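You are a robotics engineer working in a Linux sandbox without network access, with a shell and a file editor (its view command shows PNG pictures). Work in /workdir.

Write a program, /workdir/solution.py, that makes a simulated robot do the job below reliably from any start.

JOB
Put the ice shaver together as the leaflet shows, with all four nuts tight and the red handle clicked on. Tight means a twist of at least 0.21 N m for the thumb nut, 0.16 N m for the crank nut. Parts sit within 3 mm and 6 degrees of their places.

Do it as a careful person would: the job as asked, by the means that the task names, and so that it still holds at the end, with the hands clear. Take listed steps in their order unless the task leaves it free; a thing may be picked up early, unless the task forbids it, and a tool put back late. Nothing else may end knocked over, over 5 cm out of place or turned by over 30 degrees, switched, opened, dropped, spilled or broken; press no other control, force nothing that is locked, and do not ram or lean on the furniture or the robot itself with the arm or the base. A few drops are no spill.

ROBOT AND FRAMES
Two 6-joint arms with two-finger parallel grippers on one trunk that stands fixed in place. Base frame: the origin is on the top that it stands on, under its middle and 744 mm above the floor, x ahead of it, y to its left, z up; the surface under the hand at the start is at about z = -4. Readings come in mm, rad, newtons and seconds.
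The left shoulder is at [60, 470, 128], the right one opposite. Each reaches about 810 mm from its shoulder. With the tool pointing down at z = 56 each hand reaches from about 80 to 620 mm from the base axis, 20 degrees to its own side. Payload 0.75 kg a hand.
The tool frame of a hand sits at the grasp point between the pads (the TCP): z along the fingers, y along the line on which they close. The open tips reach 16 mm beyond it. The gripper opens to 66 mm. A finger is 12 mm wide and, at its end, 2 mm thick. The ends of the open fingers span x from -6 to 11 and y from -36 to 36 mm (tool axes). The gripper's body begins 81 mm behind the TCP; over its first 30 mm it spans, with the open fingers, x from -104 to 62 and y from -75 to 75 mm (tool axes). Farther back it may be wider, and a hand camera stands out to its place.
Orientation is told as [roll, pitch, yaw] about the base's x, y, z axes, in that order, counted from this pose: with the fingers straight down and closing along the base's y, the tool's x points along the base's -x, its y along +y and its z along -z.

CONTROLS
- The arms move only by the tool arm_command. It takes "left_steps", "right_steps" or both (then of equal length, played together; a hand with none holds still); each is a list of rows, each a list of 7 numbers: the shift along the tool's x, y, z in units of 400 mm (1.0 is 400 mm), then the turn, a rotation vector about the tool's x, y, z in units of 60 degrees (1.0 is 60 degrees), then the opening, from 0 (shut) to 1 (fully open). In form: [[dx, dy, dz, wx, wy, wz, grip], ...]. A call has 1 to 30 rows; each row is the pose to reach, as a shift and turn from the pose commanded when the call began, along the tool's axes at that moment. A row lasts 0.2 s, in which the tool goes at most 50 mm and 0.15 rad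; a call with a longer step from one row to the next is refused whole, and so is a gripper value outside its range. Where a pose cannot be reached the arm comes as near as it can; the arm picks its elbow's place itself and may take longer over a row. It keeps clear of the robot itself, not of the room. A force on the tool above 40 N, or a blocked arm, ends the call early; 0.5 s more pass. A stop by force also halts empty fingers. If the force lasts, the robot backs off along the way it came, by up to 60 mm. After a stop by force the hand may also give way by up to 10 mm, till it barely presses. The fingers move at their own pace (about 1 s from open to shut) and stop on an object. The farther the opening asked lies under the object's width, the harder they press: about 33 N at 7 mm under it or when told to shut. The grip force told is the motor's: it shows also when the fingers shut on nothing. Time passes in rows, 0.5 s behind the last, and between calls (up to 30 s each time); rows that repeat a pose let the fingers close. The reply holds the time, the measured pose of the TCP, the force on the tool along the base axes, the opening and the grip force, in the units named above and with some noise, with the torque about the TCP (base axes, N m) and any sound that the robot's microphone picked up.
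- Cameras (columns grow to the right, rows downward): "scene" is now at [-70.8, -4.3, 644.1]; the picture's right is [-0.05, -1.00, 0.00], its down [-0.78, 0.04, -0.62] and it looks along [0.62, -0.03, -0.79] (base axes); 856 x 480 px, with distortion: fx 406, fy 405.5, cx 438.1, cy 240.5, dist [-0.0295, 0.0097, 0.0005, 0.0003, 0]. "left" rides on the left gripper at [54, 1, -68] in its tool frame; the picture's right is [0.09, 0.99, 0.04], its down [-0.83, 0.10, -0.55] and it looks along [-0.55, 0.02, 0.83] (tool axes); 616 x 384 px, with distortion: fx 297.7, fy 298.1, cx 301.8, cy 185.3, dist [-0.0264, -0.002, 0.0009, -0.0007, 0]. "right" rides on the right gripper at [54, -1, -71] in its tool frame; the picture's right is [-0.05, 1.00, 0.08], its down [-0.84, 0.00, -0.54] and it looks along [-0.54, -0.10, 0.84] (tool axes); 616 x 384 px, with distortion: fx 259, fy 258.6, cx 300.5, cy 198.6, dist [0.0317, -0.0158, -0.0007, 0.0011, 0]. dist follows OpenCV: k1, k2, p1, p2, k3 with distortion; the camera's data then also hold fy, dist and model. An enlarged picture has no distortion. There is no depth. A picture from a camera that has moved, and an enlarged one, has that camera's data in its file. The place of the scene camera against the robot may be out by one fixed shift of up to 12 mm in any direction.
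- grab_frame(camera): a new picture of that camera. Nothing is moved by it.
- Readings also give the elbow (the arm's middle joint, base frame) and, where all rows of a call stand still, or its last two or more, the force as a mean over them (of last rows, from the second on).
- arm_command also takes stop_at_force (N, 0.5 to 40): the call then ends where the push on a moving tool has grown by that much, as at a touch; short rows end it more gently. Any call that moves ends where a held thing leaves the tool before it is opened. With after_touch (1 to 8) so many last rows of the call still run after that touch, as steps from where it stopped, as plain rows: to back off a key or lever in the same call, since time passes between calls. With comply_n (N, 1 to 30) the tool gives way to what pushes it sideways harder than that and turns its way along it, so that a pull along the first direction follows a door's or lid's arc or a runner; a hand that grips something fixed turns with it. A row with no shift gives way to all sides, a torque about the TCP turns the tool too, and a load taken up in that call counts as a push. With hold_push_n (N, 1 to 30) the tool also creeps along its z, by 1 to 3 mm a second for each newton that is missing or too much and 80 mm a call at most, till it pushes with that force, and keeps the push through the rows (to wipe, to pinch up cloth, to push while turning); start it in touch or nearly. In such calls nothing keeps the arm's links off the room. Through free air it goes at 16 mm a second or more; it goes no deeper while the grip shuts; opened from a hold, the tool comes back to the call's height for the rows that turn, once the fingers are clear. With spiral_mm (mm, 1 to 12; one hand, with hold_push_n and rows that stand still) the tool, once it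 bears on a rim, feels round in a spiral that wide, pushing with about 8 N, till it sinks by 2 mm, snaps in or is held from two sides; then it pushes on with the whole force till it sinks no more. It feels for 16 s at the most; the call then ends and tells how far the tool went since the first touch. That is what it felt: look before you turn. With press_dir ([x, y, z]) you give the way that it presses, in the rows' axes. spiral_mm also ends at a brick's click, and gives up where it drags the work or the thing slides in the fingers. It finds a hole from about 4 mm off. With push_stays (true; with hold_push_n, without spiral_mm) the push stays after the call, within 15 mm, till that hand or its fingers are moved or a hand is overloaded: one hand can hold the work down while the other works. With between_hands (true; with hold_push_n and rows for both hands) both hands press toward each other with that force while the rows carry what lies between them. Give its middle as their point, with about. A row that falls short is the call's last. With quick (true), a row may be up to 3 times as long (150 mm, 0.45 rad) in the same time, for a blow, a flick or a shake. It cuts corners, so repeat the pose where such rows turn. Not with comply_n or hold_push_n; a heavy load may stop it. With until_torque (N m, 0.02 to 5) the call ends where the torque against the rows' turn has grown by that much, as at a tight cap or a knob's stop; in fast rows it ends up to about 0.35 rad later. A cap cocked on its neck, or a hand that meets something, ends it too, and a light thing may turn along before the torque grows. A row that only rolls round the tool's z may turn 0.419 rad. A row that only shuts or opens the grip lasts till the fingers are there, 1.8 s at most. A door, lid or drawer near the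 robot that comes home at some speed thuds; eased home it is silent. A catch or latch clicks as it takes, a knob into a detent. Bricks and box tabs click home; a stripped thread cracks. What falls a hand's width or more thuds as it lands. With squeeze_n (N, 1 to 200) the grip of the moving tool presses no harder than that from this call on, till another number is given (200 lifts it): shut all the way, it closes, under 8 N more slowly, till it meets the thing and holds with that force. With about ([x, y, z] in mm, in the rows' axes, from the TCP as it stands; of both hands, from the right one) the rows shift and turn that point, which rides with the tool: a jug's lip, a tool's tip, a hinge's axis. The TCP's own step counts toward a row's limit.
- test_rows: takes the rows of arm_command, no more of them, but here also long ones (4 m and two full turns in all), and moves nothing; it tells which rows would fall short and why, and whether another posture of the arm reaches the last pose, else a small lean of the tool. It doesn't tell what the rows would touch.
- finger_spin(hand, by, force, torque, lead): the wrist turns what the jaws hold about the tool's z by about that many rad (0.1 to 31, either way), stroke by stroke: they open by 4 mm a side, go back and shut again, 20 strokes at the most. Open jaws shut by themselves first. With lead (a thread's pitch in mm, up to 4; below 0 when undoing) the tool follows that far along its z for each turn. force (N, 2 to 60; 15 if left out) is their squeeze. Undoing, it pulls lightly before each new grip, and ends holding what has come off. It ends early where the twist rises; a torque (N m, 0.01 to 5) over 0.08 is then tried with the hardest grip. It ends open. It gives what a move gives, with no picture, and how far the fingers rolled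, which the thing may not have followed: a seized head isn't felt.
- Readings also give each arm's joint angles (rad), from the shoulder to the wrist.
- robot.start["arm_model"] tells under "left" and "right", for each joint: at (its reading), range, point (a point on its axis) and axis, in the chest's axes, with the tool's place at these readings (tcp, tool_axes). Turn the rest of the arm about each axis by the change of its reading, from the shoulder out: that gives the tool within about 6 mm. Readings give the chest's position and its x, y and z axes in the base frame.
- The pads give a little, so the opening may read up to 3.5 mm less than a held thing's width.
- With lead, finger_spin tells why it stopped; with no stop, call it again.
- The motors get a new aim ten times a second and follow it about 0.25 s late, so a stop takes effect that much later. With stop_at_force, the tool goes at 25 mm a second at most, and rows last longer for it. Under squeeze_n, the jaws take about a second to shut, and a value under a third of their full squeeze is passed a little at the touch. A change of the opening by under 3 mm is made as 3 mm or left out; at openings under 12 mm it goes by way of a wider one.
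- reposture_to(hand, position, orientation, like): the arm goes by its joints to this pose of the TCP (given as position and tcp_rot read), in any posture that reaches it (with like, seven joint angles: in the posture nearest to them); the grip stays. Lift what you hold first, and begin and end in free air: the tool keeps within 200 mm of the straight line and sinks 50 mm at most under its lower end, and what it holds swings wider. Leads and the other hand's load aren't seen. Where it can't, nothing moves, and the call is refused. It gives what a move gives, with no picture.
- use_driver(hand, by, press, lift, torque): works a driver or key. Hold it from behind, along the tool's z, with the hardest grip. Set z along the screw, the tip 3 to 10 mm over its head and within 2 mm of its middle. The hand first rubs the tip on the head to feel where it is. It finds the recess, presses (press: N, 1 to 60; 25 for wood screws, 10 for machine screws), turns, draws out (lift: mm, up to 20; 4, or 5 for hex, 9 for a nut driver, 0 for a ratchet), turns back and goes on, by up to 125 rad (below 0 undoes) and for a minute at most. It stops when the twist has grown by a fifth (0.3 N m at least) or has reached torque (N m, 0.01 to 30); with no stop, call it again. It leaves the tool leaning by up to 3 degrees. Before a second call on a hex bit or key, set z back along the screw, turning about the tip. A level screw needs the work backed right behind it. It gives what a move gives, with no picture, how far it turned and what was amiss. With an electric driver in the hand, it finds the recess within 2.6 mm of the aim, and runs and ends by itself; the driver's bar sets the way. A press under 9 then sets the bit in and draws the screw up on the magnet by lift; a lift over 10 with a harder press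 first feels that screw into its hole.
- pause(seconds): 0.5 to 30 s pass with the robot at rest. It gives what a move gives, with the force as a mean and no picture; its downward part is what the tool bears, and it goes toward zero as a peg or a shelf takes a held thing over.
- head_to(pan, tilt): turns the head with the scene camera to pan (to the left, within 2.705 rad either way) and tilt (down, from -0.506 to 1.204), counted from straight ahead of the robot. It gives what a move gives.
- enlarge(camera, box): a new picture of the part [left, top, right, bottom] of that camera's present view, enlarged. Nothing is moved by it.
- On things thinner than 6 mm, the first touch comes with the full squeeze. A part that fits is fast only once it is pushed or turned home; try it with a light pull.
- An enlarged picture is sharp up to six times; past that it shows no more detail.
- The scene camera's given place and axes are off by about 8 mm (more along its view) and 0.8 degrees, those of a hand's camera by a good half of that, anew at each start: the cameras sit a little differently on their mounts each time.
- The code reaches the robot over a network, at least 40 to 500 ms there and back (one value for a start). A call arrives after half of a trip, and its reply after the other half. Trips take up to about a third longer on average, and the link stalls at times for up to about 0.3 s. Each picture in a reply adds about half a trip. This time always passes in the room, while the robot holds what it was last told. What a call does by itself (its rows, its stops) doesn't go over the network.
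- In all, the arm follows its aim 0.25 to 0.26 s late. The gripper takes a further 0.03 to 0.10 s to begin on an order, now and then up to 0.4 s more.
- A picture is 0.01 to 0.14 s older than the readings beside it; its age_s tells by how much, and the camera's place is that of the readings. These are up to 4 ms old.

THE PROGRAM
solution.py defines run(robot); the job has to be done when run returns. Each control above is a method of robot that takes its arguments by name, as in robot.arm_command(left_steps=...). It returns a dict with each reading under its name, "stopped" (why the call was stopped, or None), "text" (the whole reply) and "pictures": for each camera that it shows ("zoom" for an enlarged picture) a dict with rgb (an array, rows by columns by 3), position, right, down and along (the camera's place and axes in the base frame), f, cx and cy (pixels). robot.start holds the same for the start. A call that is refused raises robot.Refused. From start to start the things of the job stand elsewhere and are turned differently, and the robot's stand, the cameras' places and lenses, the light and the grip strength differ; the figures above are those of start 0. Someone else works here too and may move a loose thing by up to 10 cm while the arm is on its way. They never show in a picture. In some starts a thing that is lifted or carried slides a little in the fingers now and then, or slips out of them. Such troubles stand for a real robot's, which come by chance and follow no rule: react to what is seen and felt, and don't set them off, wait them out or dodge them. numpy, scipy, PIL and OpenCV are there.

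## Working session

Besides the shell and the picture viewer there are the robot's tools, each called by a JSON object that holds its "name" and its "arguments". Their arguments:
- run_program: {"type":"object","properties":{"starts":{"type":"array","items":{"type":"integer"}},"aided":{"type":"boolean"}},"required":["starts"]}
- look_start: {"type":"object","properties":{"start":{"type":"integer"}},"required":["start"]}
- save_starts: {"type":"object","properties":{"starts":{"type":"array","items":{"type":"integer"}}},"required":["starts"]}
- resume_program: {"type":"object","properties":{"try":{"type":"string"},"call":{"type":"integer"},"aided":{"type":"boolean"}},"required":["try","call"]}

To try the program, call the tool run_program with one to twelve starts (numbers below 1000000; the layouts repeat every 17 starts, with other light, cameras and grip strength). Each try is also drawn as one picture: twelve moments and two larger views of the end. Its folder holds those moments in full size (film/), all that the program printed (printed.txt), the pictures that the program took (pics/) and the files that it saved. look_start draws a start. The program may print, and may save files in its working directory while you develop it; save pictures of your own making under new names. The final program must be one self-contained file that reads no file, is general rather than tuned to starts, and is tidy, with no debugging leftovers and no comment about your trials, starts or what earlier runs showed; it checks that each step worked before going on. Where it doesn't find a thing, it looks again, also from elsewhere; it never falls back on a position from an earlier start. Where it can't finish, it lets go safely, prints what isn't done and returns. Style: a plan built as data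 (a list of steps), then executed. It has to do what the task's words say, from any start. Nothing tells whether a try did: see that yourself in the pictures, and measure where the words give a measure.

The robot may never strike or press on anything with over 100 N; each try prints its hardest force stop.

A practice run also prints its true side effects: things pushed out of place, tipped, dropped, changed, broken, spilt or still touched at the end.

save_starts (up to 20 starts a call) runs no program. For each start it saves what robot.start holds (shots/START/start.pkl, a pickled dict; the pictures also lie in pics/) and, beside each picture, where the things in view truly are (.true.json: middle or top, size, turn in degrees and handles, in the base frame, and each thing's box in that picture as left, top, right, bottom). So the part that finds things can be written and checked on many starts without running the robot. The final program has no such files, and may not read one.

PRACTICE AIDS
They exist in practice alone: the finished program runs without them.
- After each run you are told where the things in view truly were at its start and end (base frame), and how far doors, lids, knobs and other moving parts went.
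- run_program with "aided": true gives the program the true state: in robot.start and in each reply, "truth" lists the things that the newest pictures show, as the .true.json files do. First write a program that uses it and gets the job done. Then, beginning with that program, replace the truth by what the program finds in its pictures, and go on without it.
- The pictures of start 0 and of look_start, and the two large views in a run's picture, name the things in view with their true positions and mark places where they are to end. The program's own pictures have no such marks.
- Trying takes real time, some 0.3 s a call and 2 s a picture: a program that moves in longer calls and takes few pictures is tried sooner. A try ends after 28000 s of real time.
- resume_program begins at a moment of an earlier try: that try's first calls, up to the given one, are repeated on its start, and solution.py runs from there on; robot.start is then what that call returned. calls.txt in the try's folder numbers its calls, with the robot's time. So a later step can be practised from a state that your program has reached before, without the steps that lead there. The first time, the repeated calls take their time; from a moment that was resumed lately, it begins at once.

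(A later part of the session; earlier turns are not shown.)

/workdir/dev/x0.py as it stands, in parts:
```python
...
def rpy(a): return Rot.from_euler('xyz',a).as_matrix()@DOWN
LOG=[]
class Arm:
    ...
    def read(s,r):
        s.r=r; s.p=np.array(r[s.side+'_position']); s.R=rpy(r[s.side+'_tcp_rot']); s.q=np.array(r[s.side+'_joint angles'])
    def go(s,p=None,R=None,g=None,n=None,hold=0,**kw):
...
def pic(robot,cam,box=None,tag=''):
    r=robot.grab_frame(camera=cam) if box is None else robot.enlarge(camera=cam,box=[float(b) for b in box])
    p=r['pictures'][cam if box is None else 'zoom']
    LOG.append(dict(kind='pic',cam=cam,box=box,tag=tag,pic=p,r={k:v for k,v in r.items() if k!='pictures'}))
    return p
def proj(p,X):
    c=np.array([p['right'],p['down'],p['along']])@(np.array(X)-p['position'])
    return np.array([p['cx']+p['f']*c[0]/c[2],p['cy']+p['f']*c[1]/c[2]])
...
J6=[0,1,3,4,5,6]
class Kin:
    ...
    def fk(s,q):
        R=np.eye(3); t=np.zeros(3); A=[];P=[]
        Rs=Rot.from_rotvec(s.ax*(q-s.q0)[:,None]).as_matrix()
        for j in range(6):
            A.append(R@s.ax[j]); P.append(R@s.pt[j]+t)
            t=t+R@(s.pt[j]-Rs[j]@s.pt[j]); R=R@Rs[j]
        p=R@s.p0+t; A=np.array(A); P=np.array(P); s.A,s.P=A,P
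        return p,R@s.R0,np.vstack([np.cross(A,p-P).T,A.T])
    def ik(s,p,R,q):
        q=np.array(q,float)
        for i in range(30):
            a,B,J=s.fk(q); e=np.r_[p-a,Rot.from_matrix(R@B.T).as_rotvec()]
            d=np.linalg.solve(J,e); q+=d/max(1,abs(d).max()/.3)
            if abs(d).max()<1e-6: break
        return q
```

```bash
cd /workdir && cat > dev/an1.py <<'E'
import sys; sys.path.insert(0,'dev')
from x0 import *
np.set_printoptions(precision=2,suppress=True,linewidth=200)
from scipy.optimize import least_squares
for st in (16,3,5):
    D=pickle.load(open(f'runs/005_start{st}/log.pkl','rb')); K=Kin(D['start'],'right')
    Q=[];C=[];T=[];QR=[]
    for e in D['log']:
        if e['side']!='right': continue
        r=e['r']; qr=np.array(r['right_joint angles'])[J6]
        q=K.ik(np.array(r['right_position']),rpy(r['right_tcp_rot']),qr); c=K.ik(e['cp'],e['cR'],qr)
        J=K.fk(q)[2]; T.append(J.T@np.r_[np.array(r['right_wrist_force'])/1000,r['right_torque']]); Q.append(q);C.append(c);QR.append(qr)
    Q,C,T,QR=map(np.array,(Q,C,T,QR))
    print(st,'q-qr',(Q-QR).std(0)*1000,(Q-QR).mean(0)*1000)
    for b in range(3):
        sl=slice(b*26+2,b*26+26); q=Q[sl];c=C[sl];t=T[sl];qp=Q[b*26+1:b*26+25]
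        out=[]
        for j in range(6):
            f=lambda x: (np.clip(qp[:,j],c[:,j]-x[0]-x[1],c[:,j]-x[0]+x[1])-q[:,j])*1000
            s=least_squares(f,[0,.003]); k=np.polyfit((c-q)[:,j],t[:,j],1)
            out.append([s.x[0]*1000,s.x[1]*1000,s.fun.std(),k[0],k[1],(np.polyval(k,(c-q)[:,j])-t[:,j]).std()/k[0]*1000])
        o=np.array(out).T; print(' bias',o[0],'w',o[1],'res',o[2]); print('    kp',o[3],'t0',o[4],'res',o[5])
        if st==16 and b==0:
            for i in range(12): print((c-q)[i]*1000,(q-qp)[i]*1000)
E
python3 dev/an1.py
```

```text
16 q-qr [0.72 0.87 1.31 0.91 1.17 0.96] [-0.04 -0.1   0.21 -0.06 -0.08  0.11]
 bias [ 0.36 -5.   -1.26  1.63 -3.39 -1.04] w [ 3.8  10.84  9.17  1.7   2.15  4.37] res [1.81 1.79 4.76 2.8  3.49 3.19]
    kp [ -54.48  -81.58 -178.8   -21.97  -32.67  -12.3 ] t0 [-0.09 -0.28 -0.38 -0.03 -0.43 -0.01] res [ -4.53 -14.57  -7.89  -6.55 -39.35  -5.23]
[ -0.8    4.37 -10.36  -0.12  -2.59   2.72] [  0.98  -0.41 -21.79 -40.76  13.59  10.19]
[ -1.57   6.36  12.66   8.38  -7.75 -12.8 ] [ -0.44  16.39  17.19  83.36   5.32 -39.08]
[  5.91 -15.76  10.61  -1.86  -6.88   8.73] [  2.55  -5.72  16.94 -65.71   1.96  10.79]
[ -3.08   0.33   1.13  -0.88 -14.87   3.98] [-13.32  -0.53 -46.63  -6.12  -3.56  11.09]
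[ 4.1  -2.39  7.65  4.63 -7.25  1.16] [ 5.44  1.17 70.98 80.15 -6.73  3.02]
[  0.04  -3.41 -11.62   0.68  -0.02 -10.42] [  6.99   1.23 -49.69 -21.98 -16.85  -8.84]
[-6.86  1.1  11.97  5.01 -0.21 -3.63] [ -1.21  15.51  40.32 -40.7    2.96  -6.1 ]
[ -2.57 -19.98   0.33   1.66  -6.63   8.65] [  0.05  -0.98 -31.75  56.6  -14.25   5.81]
[-0.99 -0.48  8.87 -5.89  0.3   0.21] [-21.99   0.29  23.1  -57.53  32.04 -25.44]
[  5.15 -14.08 -14.06   4.21  -3.45   0.27] [  3.94 -13.7   -4.02  45.59 -35.    -0.45]
[  2.69 -11.37 -15.39   3.06   0.96   0.35] [  5.2   -0.78 -27.43 -20.45  -0.32  37.11]
[-4.21  9.83  0.27 -4.58  4.12  2.45] [ -1.31   8.54   6.29 -39.84  16.67  13.21]
 bias [-0.11 -8.7   9.5   1.89 -6.7   0.22] w [ 3.58 13.89  8.02  2.56  1.59  5.19] res [1.51 2.65 6.67 1.57 4.01 2.18]
    kp [ -36.64  -28.13 -159.55  -28.79   71.9   -15.59] t0 [ 0.18 -0.17  1.3   0.12  0.39  0.01] res [ -5.4  -48.76 -13.1   -3.84  26.08  -2.35]
 bias [ 2.01  3.83 -4.13 -5.22  0.83  3.19] w [4.88 6.21 8.96 2.61 1.57 3.46] res [2.38 2.67 3.89 2.13 3.69 3.55]
    kp [ -37.37  -45.79 -142.38   -6.64   -9.53  -12.79] t0 [ 0.09  0.62 -0.22 -0.04  0.19  0.04] res [ -4.05 -15.55  -8.42 -26.1  -95.    -5.35]
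3 q-qr [0.79 0.8  1.3  0.84 1.11 1.02] [ 0.25  0.17 -0.29  0.05  0.2   0.23]
 bias [ 1.37 -4.86 -2.55 -3.54 -6.53  2.28] w [ 4.2  11.33  8.21  2.46 -4.39  3.27] res [1.22 1.43 3.58 2.69 3.88 2.58]
    kp [ -82.52  -83.31 -232.26  -22.55  -39.88   -9.67] t0 [ 0.16 -0.25 -0.67 -0.12 -0.49  0.01] res [ -3.33 -14.97  -5.14  -7.56 -32.79  -6.71]
 bias [-0.   -7.98  1.31 -1.58 -2.01 -0.01] w [ 4.54 13.81  6.47  2.16  1.95  4.07] res [1.08 1.48 3.99 1.79 3.18 2.86]
    kp [ -29.34  -51.47 -240.08   -9.33  -90.86  -13.94] t0 [ 0.05 -0.02  0.57  0.01 -0.31  0.  ] res [ -8.69 -25.78  -7.03 -11.6  -18.4   -3.78]
 bias [ 3.78  3.25 -5.45 -8.46  2.25  7.32] w [5.1  6.45 8.81 2.56 2.22 3.61] res [1.54 1.82 1.95 1.73 1.89 2.63]
    kp [ -41.75  -60.67 -193.46  -22.54  -37.13  -11.52] t0 [ 0.08  0.61 -0.74 -0.25  0.33  0.08] res [ -3.88 -11.59  -3.34  -7.93 -22.31  -4.22]
5 q-qr [0.67 0.85 1.13 0.88 1.28 0.97] [-0.03  0.23 -0.27 -0.03  0.16  0.18]
 bias [ -1.04 -10.21  -0.55   6.98  -6.07  -2.61] w [ 3.72 12.95  6.52  2.31  1.22  3.72] res [1.4  0.89 2.93 3.15 2.51 2.96]
    kp [ -35.86  -83.38 -245.96  -13.12 -163.07   -9.83] t0 [-0.05 -0.77 -0.23  0.07 -1.26 -0.03] res [ -6.8  -13.25  -4.85  -9.48  -7.14  -7.52]
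 bias [ -1.22 -16.51   6.78   5.75  -8.44  -0.75] w [ 3.55 12.84  5.82  2.79  2.91  4.9 ] res [1.04 1.09 4.13 1.73 3.68 2.1 ]
    kp [ -58.15   -6.15 -224.37  -27.9   -21.39  -12.78] t0 [-0.09  0.44  1.93  0.14 -0.07  0.  ] res [  -3.82 -179.     -6.87   -4.22  -77.4    -3.55]
 bias [ 0.08 -0.53 -2.3   1.28 -1.21 -0.23] w [3.7  7.06 6.72 2.22 1.99 4.46] res [1.54 1.77 2.19 2.26 2.18 3.03]
    kp [ -34.6   -64.21 -195.19  -29.06  -32.64  -10.58] t0 [ 0.01  0.35 -0.33  0.06  0.11  0.01] res [ -6.11  -8.83  -4.03  -5.99 -23.94  -5.31]
```

```bash
cd /workdir && cat >> dev/an1.py <<'E'
print('----')
np.set_printoptions(precision=1)
E_=[e for e in D['log'] if e['side']=='right']
for i in range(53,78):
    r=E_[i]['r']
    print(((C-Q)[i]*1000).round(),((Q[i]-Q[i-1])*1000).round(),(-T[i]*[10,10,10,100,100,100]).round(),E_[i]['cp']-r['right_position'],(Rot.from_matrix(E_[i]['cR']@rpy(r['right_tcp_rot']).T).as_rotvec()*1000).round(),round(r['t']-E_[i-1]['r']['t'],1))
E
python3 dev/an1.py | sed -n '/----/,$p'
```

```text
----
[-2. 12.  3. -0. -6.  3.] [ -1.  -4.  89.  -1. -96.   5.] [-0.  7. 12. -3. 27.  5.] [ 1.2  0.  -4.3] [-5.  7. -5.] 0.8
[ 1. -5. -7. -2. -5.  1.] [ -0.   1.   1. -41.  -2.  -2.] [ -0.  -6. -12. -23. -35. -11.] [2.2 1.5 3.7] [  9. -15.   1.] 1.5
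[-5.  7. -9.  6. -1. -0.] [ -0.   8. -20.  79.   8.  25.] [   1.   -5.  -25.   29. -117.   14.] [2.6 1.4 0.8] [ 7.  1. -6.] 1.4
[  4.   6. -13.  -1.   2.   0.] [ 10.   0.  -3. -16.  -9.  -1.] [  2.  -8. -20.   0. -96.  -6.] [2.  2.8 1.9] [ 2. -4.  4.] 1.5
[-6. 10.  1.  0. -2. -6.] [ -4.   5.  62. -37. -21. -20.] [  1.  10.  12.  -7.   8. -11.] [ 1.2 -1.4 -3.3] [-6.  8. -1.] 1.4
[  2.  -6. -10.   0.   0.   0.] [  1.   1. -21. -22.  31. -13.] [ -0. -13. -12. -19.  20.  -6.] [1.7 1.8 4.5] [  9. -12.   1.] 1.5
[ -5.  10. -10.   6.   3.  -7.] [-16.   2.  -2.  30.   8.  -5.] [  -1.   -3.  -19.   -6. -108.   -8.] [2.3 1.1 0.2] [3. 5. 0.] 1.4
[ 3. -9. -9.  5. -4. -1.] [ 12.  -3. -33.  20. -25.   8.] [  4.  -9.  -9.  41. -12.   9.] [1.  2.9 5.4] [ 17. -15.   2.] 1.5
[ 5. -7.  2. -4.  1.  7.] [  8.  -7.  17. -56. -17.  26.] [  3.  -2.  19.  21. 122.   4.] [-1.1  0.   1.5] [ 0. -6. -1.] 1.4
[-1.  3. -6.  4. -4. -2.] [ -0.   5. -16.  46.  -4.  -1.] [  -4.   -6.  -22.  -23. -102.   -7.] [1.8 1.8 0.9] [ 8. -3.  0.] 1.5
[-3.  7.  6.  2. -1. -7.] [ -1.  -0.  20. -46.  10.  -3.] [ -1.   9.  12. -21.  31. -12.] [-0.6 -1.1 -3.7] [-6. 11.  4.] 1.4
[-5.  6.  8.  3. -3. -2.] [-11.  14.  23.   6.  23.   1.] [-1.  5.  8. -3. 23.  1.] [-0.7 -1.6 -4. ] [-4. 11. -5.] 1.5
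[-2. -8. -7.  2. -5. -2.] [-14. -13.  -2.  76. -13. -27.] [ -2. -10.  -3.  -8.  39.  -5.] [2.1 1.3 4.3] [ 13. -15.  -1.] 1.4
[  3.   3.  -8.   4.  -4. -10.] [ 22.  -1. -18. -66. -17.  -5.] [   6.   -4.  -21.   21. -125.   -8.] [1.5 3.1 1.4] [ 8. -5. 13.] 1.5
[-5. -7.  4.  1.  2.  5.] [ -2.  -5.  28. -12.  17.   8.] [ -3.   1.  23. -11. 153.   7.] [-0.7 -1.9  0.9] [ 2. -1. -9.] 1.4
[-2.  5. -7.  1. -4. -0.] [-16.  11. -16.  62. -17.   2.] [  -3.   -7.  -22.  -12. -109.   -1.] [2.5 1.1 0.7] [ 4. -4. -2.] 1.5
[  4.  -6. -10.   0.   2.  -5.] [  5.  -3. -45. -53.  46.  -7.] [ -0. -14.  -9. -17.  31.  -5.] [0.8 2.3 4.8] [  9. -11.   9.] 1.4
[ 3.  4.  8.  5. -5.  1.] [14.  6. 10. 23. -0. 26.] [ 4.  9. 12. 35.  9.  3.] [-1.8  1.  -3.6] [-1.  8.  2.] 1.5
[-0.  1.  4.  2. -4. -6.] [  3.   1.  28.  48.  -1. -24.] [ -3.   3.  16. -24.  72.  -8.] [-0.4  0.  -1.6] [1. 2. 5.] 1.4
[ -1. -11.  -6.  -5.  -7.  10.] [ -3. -15. -10. -45. -35.  30.] [ -3. -12. -12. -19. -13.   8.] [2.7 0.6 5.2] [ 11. -22.  -9.] 1.5
[ -4.  -6. -12.   6.  -2.   3.] [-22.  -8.  -3.  49.  -2.   0.] [ -1. -12.  -8.   7.   7.  10.] [2.7 1.6 5.4] [ 16. -12.  -8.] 1.4
[-1.  7.  2. -2.  4. -1.] [ -0.  10.  37. -19.  38. -11.] [  0.   8.   9. -15.   9. -11.] [-0.5 -1.2 -2.6] [-9. 10.  1.] 1.5
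[  5.   8. -11.   2.  -1.  -3.] [ 26.   9.  -1.  13. -17. -11.] [   2.   -4.  -24.   20. -143.   -7.] [1.6 3.6 0.8] [ 4. -1.  8.] 1.4
[-1. -7. -7. -5. -4.  8.] [-12.  -9.  -4. -64.  -0.  -1.] [ -3.  -7.  -2. -22.  27.   7.] [2.6 0.3 3.9] [  6. -18.  -8.] 1.5
[ 2.  5. -8.  0. -4.  5.] [  3.   9. -52.  40. -10.   8.] [  -2.   -2.  -17.    6. -113.    4.] [2.  2.4 0.9] [ 4. -5. -3.] 1.4
```

```bash
cd /workdir && cat dev/x0.py > solution.py; cat >> solution.py <<'E'
def zoomat(robot,cam,X,w,tag):
    p=LOG[-1]['pic'] if False else zoomat.full[cam]
    u=proj(p,X); h=w*384/616
    u=np.clip(u,[w/2,h/2],[616-w/2,384-h/2])
    return pic(robot,cam,[u[0]-w/2,u[1]-h/2,u[0]+w/2,u[1]+h/2],tag)
zoomat.full={}
def run(robot):
    t0=time.time()
    L,R=Arm(robot,'left'),Arm(robot,'right')
    L.go([240,400,270],DOWN); R.go([240,-400,270],DOWN); L.go([240,520,270]); R.go([240,-540,270])
    robot.head_to(pan=-0.17,tilt=0.94)
    S=pic(robot,'scene')
    T={t['name']:np.array(t['centre']) for t in robot.start['truth']}
    B=T['shaver base']
    for X,w in ((B-[0,0,15],260),(B+[0,290,-20],300),(B+[0,-280,-15],260)):
        u=proj(S,X); h=w*480/856; pic(robot,'scene',[u[0]-w/2,u[1]-h/2,u[0]+w/2,u[1]+h/2],'survey')
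    def look(A,p,pit,yaw,tag='cal'):
        A.go(np.array(p)+[0,0,15],rpy([0,pit,yaw])); A.go(p,n=3,hold=2); zoomat.full[A.side]=pic(robot,A.side,tag=tag)
    for p,pit,yaw in [([330,-330,200],0,0.5),([330,-330,120],0,0.5),([330,-330,150],0,-.8),([330,-330,150],0,2.),([400,-330,200],-.4,0.5),([330,-330,150],-.4,.5),([B[0],B[1],170],0,.9),([B[0],B[1],170],0,2.2),([B[0],B[1],170],0,-.4),([B[0],B[1],170],-.3,.9),([B[0],B[1],260],-.3,.9),([B[0]-100,B[1]-100,170],-.5,.9),([200,0,100],0,.3)]:
        look(R,p,pit,yaw)
    R.go([200,-100,200]); look(R,[B[0],B[1],170],0,.9)
    K=Kin(robot.start,'right'); q0=K.ik(R.cp,R.cR,R.q[J6])
    for j in (3,4,5,0):
        for d in (1,2,3,2,1,0,-1,-2,-1,0):
            p,Q,J=K.fk(q0+np.eye(6)[j]*d*.01); R.go(p,Q,n=2,hold=1); pic(robot,'right',tag=f'j{j}')
    R.go([200,-300,220]); look(R,[230,-400,100],-.75,0.3,'side')
    for n in ['spiked pusher','crank arm','chamber head','brass bush']: zoomat(robot,'right',T[n],260,n)
    look(R,[230,-440,100],-.75,0.,'side'); zoomat(robot,'right',[322,-450,30],260,'handle')
    R.go([240,-400,270],DOWN); R.go([240,-540,270])
    for p,pit,yaw in [([350,230,200],0,-.7),([350,230,120],0,-.7),([350,230,150],0,.6),([350,230,150],0,-2.),([330,230,200],-.4,-.7),([B[0]-40,B[1]+90,200],-.4,-1.05),([B[0]-40,B[1]+90,150],-.7,-1.05),([220,50,100],0,-.6)]:
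        look(L,p,pit,yaw)
    print(time.time()-t0)
    save(robot)
E
mkdir -p src; cat > src/10_geometry.py <<'E'
"""Assembles the ice shaver with two arms, guided by shape models fitted to the camera pictures."""

import cv2
import numpy as np
from scipy.ndimage import maximum_filter
from scipy.spatial import ConvexHull
from scipy.spatial.transform import Rotation

# ---------------------------------------------------------------- geometry

UP = np.array([0.0, 0.0, 1.0])
DOWN = np.diag([-1.0, 1.0, -1.0])


def pose(p=(0, 0, 0), R=None):
    T = np.eye(4)
    T[:3, 3] = p
    if R is not None:
        T[:3, :3] = R
    return T


def turn(vector):
    return cv2.Rodrigues(np.array(vector, float))[0]


def turn_vector(R):
    return Rotation.from_matrix(R[:3, :3]).as_rotvec()


def inverse(T):
    return pose(-T[:3, :3].T @ T[:3, 3], T[:3, :3].T)


def carry(T, points):
    return np.asarray(points, float) @ T[:3, :3].T + T[:3, 3]


def step_pose(step):
    return pose(step[:3], turn(step[3:]))


def step_between(A, B):
    """Shift and turn from pose A to pose B, in A's axes."""
    D = inverse(A) @ B
    return np.r_[D[:3, 3], turn_vector(D)]


def upright(p, yaw=0.0):
    return pose(p, turn(UP * yaw))


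def yaw_of(T):
    return np.arctan2(T[1, 0], T[0, 0])


def lean_of(T):
    return np.arccos(np.clip(T[2, 2], -1, 1))


def wrap(angle, period=2 * np.pi):
    return (angle + period / 2) % period - period / 2


def norm(v):
    return np.linalg.norm(v, axis=-1)


def unit(v):
    return v / (norm(v)[..., None] + 1e-12)


class Frame:
    """A pose that rides on another frame, or on the room."""

    def __init__(self, T, parent=None):
        self.T, self.parent = T, parent

    def world(self):
        return self.T if self.parent is None else self.parent.world() @ self.T

    def chain(self):
        return [self] + ([] if self.parent is None else self.parent.chain())

    def attach(self, parent):
        T = self.world()
        self.T = T if parent is None else inverse(parent.world()) @ T
        self.parent = parent

    @property
    def p(self):
        return self.world()[:3, 3].copy()


E
cat > src/20_shapes.py <<'E'
# ---------------------------------------------------------------- shapes

class Shape:
    """The edges that a part shows and the solids with which it hides others (mm, at nominal size)."""

    def __init__(self):
        self.rings, self.walls, self.lines, self.domes = [], [], [], []
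        self.tubes, self.blocks = [], []

    def ring(self, r, z, at=(0, 0)):
        self.rings.append((*at, r, z))
        return self

    def wall(self, r0, z0, r1, z1, at=(0, 0)):
        self.walls.append((*at, r0, z0, r1, z1))
        return self

    def solid(self, r, z0, z1, bore=0, at=(0, 0)):
        self.tubes.append((*at, bore, r, z0, z1))
        return self

    def drum(self, r, z0, z1, bore=0, at=(0, 0)):
        return self.ring(r, z0, at).ring(r, z1, at).wall(r, z0, r, z1, at).solid(r, z0, z1, bore, at)

    def dome(self, r, z, bend, low, high):
        """A rounded shoulder: an arc of radius bend about (r, z), between two slopes, turned about the axis."""
        self.domes.append((r, z, bend, low, high))
        return self

    def line(self, a, b):
        self.lines.append((np.array(a, float), np.array(b, float)))
        return self

    def block(self, corners):
        self.blocks.append(np.unique(ConvexHull(corners).equations.round(6), axis=0))
        return self

    def outline(self, eye, gap):
        """Points and tangents of all edges and silhouettes, as seen from eye, about gap apart."""
        pieces = []

        def straight(a, b):
            n = max(int(norm(b - a) / gap), 1)
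            pieces.append((a + np.outer((np.arange(n) + 0.5) / n, b - a), np.tile(unit(b - a), (n, 1))))

        def round_about(r):
            a = np.linspace(0, 2 * np.pi, max(int(2 * np.pi * r / gap), 10), endpoint=False)
            return np.c_[np.cos(a), np.sin(a), 0 * a]

        for x, y, r, z in self.rings:
            out = round_about(r)
            pieces.append((out * r + (x, y, z), np.c_[-out[:, 1], out[:, 0], out[:, 2]]))
        for x, y, r0, z0, r1, z1 in self.walls:
            d = eye - (x, y, z0)
            reach = (r0 + (r1 - r0) / (z1 - z0) * d[2]) / max(norm(d[:2]), 1e-6)
            for side in (-1, 1):
                if abs(reach) < 0.95:
                    a = np.arctan2(d[1], d[0]) + side * np.arccos(reach)
                    out = np.array([np.cos(a), np.sin(a), 0])
                    straight(out * r0 + (x, y, z0), out * r1 + (x, y, z1))
                else:
                    pieces.append((np.zeros((0, 3)), np.zeros((0, 3))))
        for a, b in self.lines:
            straight(a, b)
        for r, z, bend, low, high in self.domes:
            out = round_about(8 * (r + bend))
            d = eye - (out * r + UP * z)
            across, height = (d * out).sum(1), d[:, 2]
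            spread = np.arccos(np.minimum(bend / np.hypot(across, height), 1))
            slope = np.concatenate([wrap(np.arctan2(height, across) + s * spread) for s in (-1, 1)])
            out = np.vstack([out, out])
            normal = out * np.cos(slope)[:, None] + np.outer(np.sin(slope), UP)
            P = out * r + UP * z + bend * normal
            way = np.cumsum(np.minimum(norm(P - np.roll(P, 1, 0)), gap)) // gap
            keep = (slope > low) & (slope < high) & (way != np.roll(way, 1))
            pieces.append((P[keep], unit(np.cross(normal, eye - P))[keep]))
        edge = np.concatenate([np.full(len(P), i) for i, (P, _) in enumerate(pieces)])
        return np.vstack([P for P, _ in pieces]), np.vstack([t for _, t in pieces]), edge

    def hides(self, P, eye, shrink=0.25):
        """Which of the points lie behind or inside this shape."""
        d = eye - P
        hidden = np.zeros(len(P), bool)
        rise = np.where(np.abs(d[:, 2]) < 1e-6, 1e-6, d[:, 2])
        flat = d[:, 0] ** 2 + d[:, 1] ** 2 + 1e-9
        for x, y, bore, r, z0, z1 in self.tubes:
            ta, tb = (z0 + shrink - P[:, 2]) / rise, (z1 - shrink - P[:, 2]) / rise
            t0, t1 = np.maximum(np.minimum(ta, tb), 0), np.minimum(np.maximum(ta, tb), 1)
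            px, py = P[:, 0] - x, P[:, 1] - y
            b, c = px * d[:, 0] + py * d[:, 1], px * px + py * py
            near, first, last = ((flat * t + 2 * b) * t + c for t in (np.clip(-b / flat, t0, t1), t0, t1))
            inner = (bore + shrink) ** 2 if bore else -1
            hidden |= (t0 < t1) & (near < (r - shrink) ** 2) & (np.maximum(first, last) > inner)
        for planes in self.blocks:
            outside, rate = P @ planes[:, :3].T + planes[:, 3] + shrink, d @ planes[:, :3].T + 1e-12
            t = -outside / rate
            hidden |= np.where(rate < 0, t, 0).max(1).clip(0) < np.where(rate > 0, t, 1).min(1).clip(None, 1)
        return hidden


def box(xs, ys, zs):
    return np.array([(x, y, z) for x in xs for y in ys for z in zs], float)


E
cat > src/25_parts.py <<'E'
ROD_CIRCLE = 74.0
ROD_ANGLES = np.radians([90, 210, 330])
RODS = [(ROD_CIRCLE * np.cos(a), ROD_CIRCLE * np.sin(a)) for a in ROD_ANGLES]


def base_shape():
    shape = Shape().solid(94, 0, 12).dome(92, 9, 3, -0.1, 1.5).drum(34, 12, 16, 29.5).ring(31.5, 16).ring(29.5, 12)
    for at in RODS:
        shape.wall(4, 12, 4, 115, at).ring(4, 12, at).ring(4, 106, at).ring(3, 117, at).solid(4, 12, 116, 0, at)
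    return shape


def deck_shape():
    shape = Shape().drum(44, 0, 8, 24).ring(24, 8).ring(24, 0).drum(34, 8, 26, 29.5).ring(31.5, 26).ring(29.5, 8)
    for a, at in zip(ROD_ANGLES, RODS):
        T = upright((0, 0, 0), a)
        shape.drum(14, 0, 8, 4.7, at).ring(4.7, 8, at).block(carry(T, box((40, 66), (-11, 11), (0, 8.6))))
        for y in (-11, 11):
            for z in (0, 8):
                shape.line(*carry(T, [(43, y, z), (65, y, z)]))
    return shape


def crank_shape():
    shape = Shape().drum(12, 0, 18, 4.7).ring(4.7, 18).drum(3.5, 12, 28, 0, (76, 0))
    shape.block(box((10, 83), (-7, 7), (5, 12)))
    for z in (5, 12):
        shape.line((11, -7, z), (83, -7, z)).line((11, 7, z), (83, 7, z)).line((83, -7, z), (83, 7, z))
    return shape


def nut_shape(bore):
    return Shape().drum(13.5, 0, 15, bore).ring(bore, 15)


SHAPES = {
    "base": base_shape(),
    "cup": Shape().ring(30.25, 52).ring(29.25, 52).ring(28, 0.5).wall(28, 1, 30.25, 52).solid(29, 0, 52, 27.9).solid(28, 0, 1),
    "leg": Shape().drum(10, 0, 80, 4.7).ring(4.7, 78.5),
    "deck": deck_shape(),
    "thumb nut": nut_shape(4),
    "disc": Shape().drum(29, 0, 3).drum(6, 3, 16),
    "chamber": Shape().ring(29, 0).ring(29, 62).ring(25.5, 62).wall(29, 0, 29, 62),
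    "pusher": Shape().drum(24, 5, 10).drum(7, 10, 85).drum(4.5, 85, 101).drum(3, 101, 113),
    "head": Shape().drum(29, 6, 22, 10).drum(25, 0, 6, 10).ring(11.5, 22).ring(10, 20.5),
    "bush": Shape().drum(15, 13, 23, 7.5).drum(9.7, 0, 13, 7.5).ring(7.5, 23),
    "crank": crank_shape(),
    "crank nut": nut_shape(3),
    "handle": Shape().ring(9, 0).wall(9, 0, 9, 22).solid(9, 0, 40).solid(13, 26, 38).dome(0, 32, 14, -0.8, 1.5),
}


E
cat > src/30_vision.py <<'E'
# ---------------------------------------------------------------- pictures

class Body(Frame):
    """A shape at a pose; size is its scale against the nominal one."""

    def __init__(self, shape, T, size=1.0, parent=None):
        super().__init__(T, parent)
        self.shape, self.size = shape, size

    def to_world(self, points):
        return carry(self.world(), np.asarray(points, float) * self.size)

    def to_own(self, points):
        return carry(inverse(self.world()), points) / self.size


def camera_pose(picture):
    axes = np.array([picture["right"], picture["down"], picture["along"]], float).T
    return pose(picture["position"], Rotation.from_matrix(axes).as_matrix())


class View:
    """A picture with its lens, taken from a camera frame."""

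    def __init__(self, picture, camera):
        self.camera = camera
        self.rgb = np.asarray(picture["rgb"], np.float32)
        self.smooth = cv2.GaussianBlur(self.rgb, (0, 0), 0.8)
        self.f = np.array([picture["f"], picture.get("fy", picture["f"])], float)
        self.centre = np.array([picture["cx"], picture["cy"]], float) - PIXEL_SHIFT
        self.dist = np.array(picture.get("dist", np.zeros(5)), float)
        self.limits = np.array(self.rgb.shape[1::-1])
        self.fields = {}

    def project(self, points):
        c = carry(inverse(self.camera.world()), points)
        depth = np.maximum(c[..., 2], 1.0)
        x, y = np.clip(c[..., 0] / depth, -1.7, 1.7), np.clip(c[..., 1] / depth, -1.2, 1.2)
        if self.dist.any():
            k1, k2, p1, p2, k3 = self.dist
            r2 = np.minimum(x * x + y * y, 2.8)
            gain = 1 + r2 * (k1 + r2 * (k2 + r2 * k3))
            x, y = (x * gain + 2 * p1 * x * y + p2 * (r2 + 2 * x * x),
                    y * gain + p1 * (r2 + 2 * y * y) + 2 * p2 * x * y)
        return np.stack([x, y], -1) * self.f + self.centre

    def inside(self, pixels, margin=3):
        return ((pixels > margin) & (pixels < self.limits - 1 - margin)).all(-1)

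    def pixel_size(self, point):
        return max(carry(inverse(self.camera.world()), point)[2], 60.0) / self.f[0]

    def edges(self, body, hiders, gap=4.0):
        """The body's visible edge points, their pixels and their normals in the picture."""
        eye = self.camera.p
        P, tangent, edge = body.shape.outline(body.to_own(eye), gap * self.pixel_size(body.to_world(UP * 20)))
        P, tangent = body.to_world(P), tangent @ body.world()[:3, :3].T
        u = self.project(P)
        seen = np.flatnonzero(self.inside(u))
        for other in hiders:
            seen = seen[~other.shape.hides(other.to_own(P[seen]), other.to_own(eye))]
        P, u = P[seen], u[seen]
        along = unit(self.project(P + 0.05 * tangent[seen]) - u)
        return P, u, np.c_[-along[:, 1], along[:, 0]], edge[seen]

    def direction_field(self, blur):
        """Edge direction at each pixel as a doubled-angle vector, of length near 1 on a clear edge."""
        blur = round(blur, 1)
        if blur not in self.fields:
            image = cv2.GaussianBlur(self.rgb, (0, 0), 1.0)
            gx, gy = (cv2.Sobel(image, cv2.CV_32F, i, 1 - i, scale=0.125) for i in (1, 0))
            xx, xy, yy = (gx * gx).sum(2), (gx * gy).sum(2), (gy * gy).sum(2)
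            power = xx + yy
            floor = 3 * np.median(power) + 2 + 0.5 * cv2.GaussianBlur(power, (0, 0), 2.5)
            field = np.dstack([xx - yy, 2 * xy]) / (power + floor)[..., None]
            self.fields[blur] = cv2.GaussianBlur(field, (0, 0), blur) * np.hypot(1, blur / 1.6)
        return self.fields[blur]

    def agreement(self, pixels, normals, blur):
        """How well the picture's edges run as told at these pixels, from -1 to 1."""
        index = np.rint(pixels).astype(int)
        field = self.direction_field(blur)[index[..., 1].clip(0, self.limits[1] - 1),
                                           index[..., 0].clip(0, self.limits[0] - 1)]
        nx, ny = normals[..., 0], normals[..., 1]
        return (field[..., 0] * (nx * nx - ny * ny) + field[..., 1] * 2 * nx * ny) * self.inside(pixels, 0)

    def crossings(self, pixels, normals, reach):
        """Offsets along each normal at which the picture has an edge, and how clear each one is."""
        offsets = np.arange(-reach - 2, reach + 2.1, 1.0)
        line = pixels[:, None] + offsets[:, None] * normals[:, None]
        side = np.c_[-normals[:, 1], normals[:, 0]][:, None]
        left, mid, right = (cv2.remap(self.smooth, (line + k * side).astype(np.float32), None, cv2.INTER_LINEAR,
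                                      borderMode=cv2.BORDER_REPLICATE) for k in (-1.5, 0, 1.5))
        profile = (left + mid + right) / 3
        slope = norm(profile[:, 2:] - profile[:, :-2]) / 2
        before, here, after = slope[:, :-2], slope[:, 1:-1], slope[:, 2:]
        askew = norm(right - left)[:, 2:-2] / 3
        peak = (here > before) & (here >= after)
        shift = np.where(peak, 0.5 * (after - before) / np.maximum(2 * here - before - after, 1e-6), 0)
        return offsets[2:-2] + shift, peak * here ** 2 / (here ** 2 + 4 * askew ** 2 + 3.0 ** 2) * (here > 1.2)

    def colour(self, points):
        u = np.rint(self.project(points)).astype(int).clip(0, self.limits - 1)
        return np.median(self.smooth[u[:, 1], u[:, 0]], 0)


PIXEL_SHIFT = 0.0


class Loose:
    """A frame that a fit may move, with what is believed of it beforehand."""

    def __init__(self, frame, spread, mean=None):
        self.frame = frame
        self.mean = frame.T.copy() if mean is None else mean
        spread = np.asarray(spread, float)
        self.weight = np.diag(spread ** -2.0) if spread.ndim == 1 else np.linalg.inv(spread)
        self.covariance = None


class Trace:
    """The edges of one body in one view, with the picture's edges near them."""

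    def __init__(self, view, body, hiders, loose, reach):
        self.view, self.body = view, body
        self.P, self.u, self.n, self.edge = view.edges(body, hiders)
        self.count = len(self.P)
        self.match = np.zeros(self.count)
        if not self.count:
            return
        self.offset, self.clear = view.crossings(self.u, self.n, reach)
        pull = np.stack([((view.project(self.P + 0.05 * e) - self.u) * self.n).sum(1) for e in np.eye(3)], 1) / 0.05
        self.J = np.zeros((self.count, 6 * len(loose)))
        for i, item in enumerate(loose):
            sign = (item.frame in body.chain()) - (item.frame in view.camera.chain())
            if sign:
                T = item.frame.world()
                own = pull @ T[:3, :3]
                self.J[:, 6 * i:6 * i + 6] = sign * np.c_[own, np.cross(carry(inverse(T), self.P), own)]
        self.noise = np.hypot(0.5, 0.15 / view.pixel_size(self.P.mean(0))) * np.sqrt(1 + self.count / 40)

    def targets(self, step, window):
        """Where each point's edge is taken to be, and how much that counts."""
        weight = self.clear * np.exp(-0.5 * ((self.offset - (self.J @ step)[:, None]) / window) ** 2)
        self.match = weight.max(1)
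        weight = weight ** 2
        total = weight.sum(1) + 1e-9
        self.found = (weight * self.offset).sum(1) / total
        return self.found, self.match / self.noise ** 2


def fit(sights, loose, windows=(4, 2, 1.2)):
    """Moves the loose frames until the bodies' edges lie on the pictures' edges.

    sights holds (view, bodies, hiders). Returns the last traces by (view, body).
    """
    size = 6 * len(loose)
    for window in windows:
        traces = [Trace(view, body, hiders, loose, int(2.5 * window) + 2)
                  for view, bodies, hiders in sights for body in bodies]
        prior, pull = np.zeros((size, size)), np.zeros(size)
        for i, item in enumerate(loose):
            span = slice(6 * i, 6 * i + 6)
            prior[span, span] = item.weight
            pull[span] = item.weight @ step_between(item.frame.T, item.mean)
        step = np.zeros(size)
        for _ in range(5):
            H, g = prior.copy(), pull.copy()
            for trace in traces:
                if trace.count:
                    found, weight = trace.targets(step, window)
                    H += trace.J.T @ (trace.J * weight[:, None])
                    g += trace.J.T @ (weight * found)
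            step = np.linalg.solve(H, g)
        covariance = np.linalg.inv(H)
        for i, item in enumerate(loose):
            span = slice(6 * i, 6 * i + 6)
            item.frame.T = item.frame.T @ step_pose(step[span])
            item.covariance = covariance[span, span]
    return {(trace.view, trace.body): trace for trace in traces}


def scan(view, body, hiders, reach, grid, yaws=(0.0,), keep=3):
    """The likeliest places of a body, slid level by up to reach and turned by the yaws: (score, pose), best first."""
    start = body.T.copy()
    xs, ys = (np.arange(-r, r + grid / 2, grid) for r in np.broadcast_to(reach, 2))
    shifts = np.stack(np.meshgrid(xs, ys, [0.0], indexing="ij"), -1).astype(np.float32)
    blur = max(0.5 * grid / view.pixel_size(body.p), 0.7)
    scores = np.zeros((len(yaws), len(xs), len(ys)))
    for i, yaw in enumerate(yaws):
        body.T = pose(start[:3, 3], turn(UP * yaw) @ start[:3, :3])
        P, _, normals, _ = view.edges(body, hiders, 3.0)
        some = slice(None, None, len(P) // 110 + 1)
        if len(P) > 8:
            scores[i] = view.agreement(view.project(P[some] + shifts), normals[some], blur).mean(-1)
    body.T = start
    best = scores.max(0)
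    peaks = np.argwhere(best == maximum_filter(best, int(8 / grid) | 1))
    peaks = sorted(peaks, key=lambda k: -best[tuple(k)])[:keep]
    return [(best[i, j], pose(start[:3, 3] + (xs[i], ys[j], 0), turn(UP * yaws[scores[:, i, j].argmax()]) @ start[:3, :3]))
            for i, j in peaks]


E
cat > dev/tools.py <<'E'
import glob, pickle, time, sys
for f in sorted(glob.glob('/workdir/src/*.py')): exec(compile(open(f).read(), f, 'exec'))
np.set_printoptions(precision=2,suppress=True,linewidth=200)
def draw(view,traces,k=2):
    im=cv2.resize(view.rgb.clip(0,255).astype(np.uint8),None,fx=k,fy=k,interpolation=cv2.INTER_CUBIC)
    for (v,b),t in traces.items():
        if v is view:
            for u,m in zip(t.u,t.match):
                cv2.circle(im,tuple(np.rint(((u+.5)*k-.5)*8).astype(int).tolist()),8,(0,255,0) if m>.3 else (255,0,255),-1,cv2.LINE_AA,3)
    return im
def save(name,ims,nc=2):
    if not isinstance(ims,list): ims=[ims]
    h=max(i.shape[0] for i in ims); w=max(i.shape[1] for i in ims); nc=min(nc,len(ims))
    W=np.zeros((h*((len(ims)+nc-1)//nc),w*nc,3),np.uint8)
    for j,i in enumerate(ims): W[j//nc*h:j//nc*h+i.shape[0],j%nc*w:j%nc*w+i.shape[1]]=i
    cv2.imwrite('/workdir/dev/'+name,W[...,::-1])
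NAMES={'shaver base':'base','steel ice cup':'cup','shaver leg':'leg','shaver deck':'deck','grating disc':'disc','ice chamber':'chamber','spiked pusher':'pusher','chamber head':'head','brass bush':'bush','crank arm':'crank','thumb nut':'thumb nut','crank nut':'crank nut'}
def true_pose(t,s):
    k=NAMES[t['name']]; T=upright((*t['centre'][:2],t['foot_top_z'][0]),np.radians(t['yaw']))
    if k=='deck': T=T@pose((0,-18.5*s,0))
    if k=='crank': T=T@pose((-35.5*s,0,0))
    return k,T
E
```

```text
(no output)
```

{"name": "run_program", "arguments": {"starts": [16,3,5], "aided": true}}

```text
start 16: the program ran to its end; ended at 159 s after 170 calls; force stops 0; side effects: none; picture: runs/006_start16/film.png
truly, at the start (base frame, mm): shaver base middle [384.0, -79.0, 55.0], turned -104.0 degrees; steel ice cup middle [309.0, 69.0, 31.0], turned -121.0 degrees; shaver leg middle [470.0, 309.0, 45.0], turned -155.0 degrees; shaver leg middle [424.0, 298.0, 45.0], turned -117.0 degrees; shaver leg middle [368.0, 272.0, 45.0], turned -110.0 degrees; shaver deck middle [436.0, 174.0, 18.0], turned 93.0 degrees; grating disc middle [457.0, -280.0, 13.0], turned -127.0 degrees; ice chamber middle [461.0, -383.0, 36.0], turned -100.0 degrees; spiked pusher middle [461.0, -450.0, 64.0], turned 128.0 degrees; chamber head middle [385.0, -363.0, 16.0], turned -113.0 degrees; brass bush middle [392.0, -276.0, 16.0], turned -91.0 degrees; crank arm middle [327.0, -303.0, 26.0], turned -89.0 degrees; thumb nut middle [281.0, 274.0, 12.0], turned -50.0 degrees; thumb nut middle [284.0, 215.0, 12.0], turned 155.0 degrees; thumb nut middle [333.0, -381.0, 12.0], turned 33.0 degrees; crank nut middle [308.0, 140.0, 12.0], turned 139.0 degrees
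truly, at the end (base frame, mm): shaver base middle [384.0, -79.0, 55.0], turned -104.0 degrees; steel ice cup middle [309.0, 69.0, 31.0], turned -121.0 degrees; shaver leg middle [470.0, 309.0, 45.0], turned -155.0 degrees; shaver leg middle [368.0, 272.0, 45.0], turned -110.0 degrees; shaver deck middle [436.0, 174.0, 18.0], turned 93.0 degrees; grating disc middle [457.0, -280.0, 13.0], turned -127.0 degrees; ice chamber middle [461.0, -383.0, 36.0], turned -100.0 degrees; spiked pusher middle [461.0, -450.0, 64.0], turned 128.0 degrees; chamber head middle [385.0, -363.0, 16.0], turned -113.0 degrees; brass bush middle [392.0, -276.0, 16.0], turned -91.0 degrees; crank arm middle [327.0, -303.0, 26.0], turned -89.0 degrees; thumb nut middle [281.0, 274.0, 12.0], turned -50.0 degrees; thumb nut middle [284.0, 215.0, 12.0], turned 155.0 degrees; thumb nut middle [333.0, -381.0, 12.0], turned 33.0 degrees; crank nut middle [308.0, 140.0, 12.0], turned 139.0 degrees; crank handle middle [321.0, -475.0, 26.0], turned -98.0 degrees
155.04975175857544

start 3: the program ran to its end; ended at 184 s after 170 calls; force stops 0; side effects: none; picture: runs/006_start3/film.png
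truly, at the start (base frame, mm): shaver base middle [381.0, -70.0, 60.0], turned -82.0 degrees; steel ice cup middle [294.0, 93.0, 34.0], turned -89.0 degrees; shaver leg middle [449.0, 339.0, 49.0], turned -80.0 degrees; shaver leg middle [410.0, 329.0, 49.0], turned 128.0 degrees; shaver leg middle [365.0, 333.0, 49.0], turned 141.0 degrees; shaver deck middle [426.0, 183.0, 20.0], turned -85.0 degrees; grating disc middle [440.0, -275.0, 14.0], turned -167.0 degrees; ice chamber middle [429.0, -356.0, 39.0], turned -142.0 degrees; spiked pusher middle [440.0, -433.0, 70.0], turned 54.0 degrees; chamber head middle [356.0, -387.0, 17.0], turned 32.0 degrees; brass bush middle [367.0, -268.0, 18.0], turned -141.0 degrees; crank arm middle [302.0, -271.0, 28.0], turned -91.0 degrees; thumb nut middle [276.0, 317.0, 14.0], turned -170.0 degrees; thumb nut middle [291.0, 267.0, 14.0], turned -58.0 degrees; thumb nut middle [278.0, -385.0, 14.0], turned -72.0 degrees; crank nut middle [264.0, 202.0, 14.0], turned 123.0 degrees
truly, at the end (base frame, mm): shaver base middle [381.0, -70.0, 60.0], turned -82.0 degrees; steel ice cup middle [294.0, 93.0, 34.0], turned -89.0 degrees; shaver leg middle [365.0, 333.0, 49.0], turned 141.0 degrees; shaver deck middle [426.0, 183.0, 20.0], turned -85.0 degrees; grating disc middle [440.0, -275.0, 14.0], turned -167.0 degrees; ice chamber middle [429.0, -356.0, 39.0], turned -142.0 degrees; spiked pusher middle [440.0, -433.0, 70.0], turned 54.0 degrees; chamber head middle [356.0, -387.0, 17.0], turned 32.0 degrees; brass bush middle [367.0, -268.0, 18.0], turned -141.0 degrees; crank arm middle [302.0, -271.0, 28.0], turned -91.0 degrees; thumb nut middle [276.0, 317.0, 14.0], turned -170.0 degrees; thumb nut middle [291.0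, 267.0, 14.0], turned -58.0 degrees; thumb nut middle [278.0, -385.0, 14.0], turned -72.0 degrees; crank nut middle [264.0, 202.0, 14.0], turned 123.0 degrees; crank handle middle [289.0, -453.0, 28.0], turned 56.0 degrees; frame parts board middle [378.0, 206.0, 10.0], turned -90.0 degrees
168.982403755188

start 5: the program ran to its end; ended at 174 s after 170 calls; force stops 0; side effects: none; picture: runs/006_start5/film.png
truly, at the start (base frame, mm): shaver base middle [319.0, -98.0, 52.0], turned -99.0 degrees; steel ice cup middle [297.0, 83.0, 29.0], turned 44.0 degrees; shaver leg middle [459.0, 253.0, 42.0], turned 73.0 degrees; shaver leg middle [409.0, 271.0, 42.0], turned 41.0 degrees; shaver leg middle [358.0, 287.0, 42.0], turned -125.0 degrees; shaver deck middle [415.0, 142.0, 17.0], turned -92.0 degrees; grating disc middle [386.0, -311.0, 12.0], turned 160.0 degrees; ice chamber middle [366.0, -380.0, 34.0], turned 95.0 degrees; spiked pusher middle [371.0, -454.0, 61.0], turned -134.0 degrees; chamber head middle [303.0, -403.0, 15.0], turned 174.0 degrees; brass bush middle [316.0, -288.0, 15.0], turned 32.0 degrees; crank arm middle [252.0, -305.0, 24.0], turned -97.0 degrees; thumb nut middle [302.0, 272.0, 11.0], turned 42.0 degrees; thumb nut middle [319.0, 237.0, 11.0], turned 131.0 degrees; thumb nut middle [319.0, 170.0, 11.0], turned -129.0 degrees; crank nut middle [238.0, -411.0, 11.0], turned -25.0 degrees
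truly, at the end (base frame, mm): shaver base middle [319.0, -98.0, 52.0], turned -99.0 degrees; steel ice cup middle [297.0, 83.0, 29.0], turned 44.0 degrees; shaver leg middle [459.0, 253.0, 42.0], turned 73.0 degrees; shaver leg middle [358.0, 287.0, 42.0], turned -125.0 degrees; shaver deck middle [415.0, 142.0, 17.0], turned -92.0 degrees; grating disc middle [386.0, -311.0, 12.0], turned 160.0 degrees; ice chamber middle [366.0, -380.0, 34.0], turned 95.0 degrees; spiked pusher middle [371.0, -454.0, 61.0], turned -134.0 degrees; chamber head middle [303.0, -403.0, 15.0], turned 174.0 degrees; brass bush middle [316.0, -288.0, 15.0], turned 32.0 degrees; crank arm middle [252.0, -305.0, 24.0], turned -97.0 degrees; thumb nut middle [302.0, 272.0, 11.0], turned 42.0 degrees; thumb nut middle [319.0, 237.0, 11.0], turned 131.0 degrees; thumb nut middle [319.0, 170.0, 11.0], turned -129.0 degrees; crank nut middle [238.0, -411.0, 11.0], turned -25.0 degrees; crank handle middle [254.0, -452.0, 24.0], turned -20.0 degrees
165.36457228660583
```

```bash
cd /workdir && cat > dev/t.py <<'E'
exec(open('/workdir/dev/tools.py').read())
D=pickle.load(open('runs/006_start16/log.pkl','rb'))
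ims=[e['pic']['rgb'] for e in D['log'] if e['kind']=='pic' and e['tag'] in ('side','spiked pusher','crank arm','chamber head','brass bush','handle')]
save('a.png',ims[:5]+ims[6:],3)
seen=set()
for e in D['log']:
    for t in e['r'].get('truth') or []:
        if t['name'] not in NAMES and t['name'] not in seen: seen.add(t['name']); print(t)
E
python3 dev/t.py
```

```text
(no output)
```

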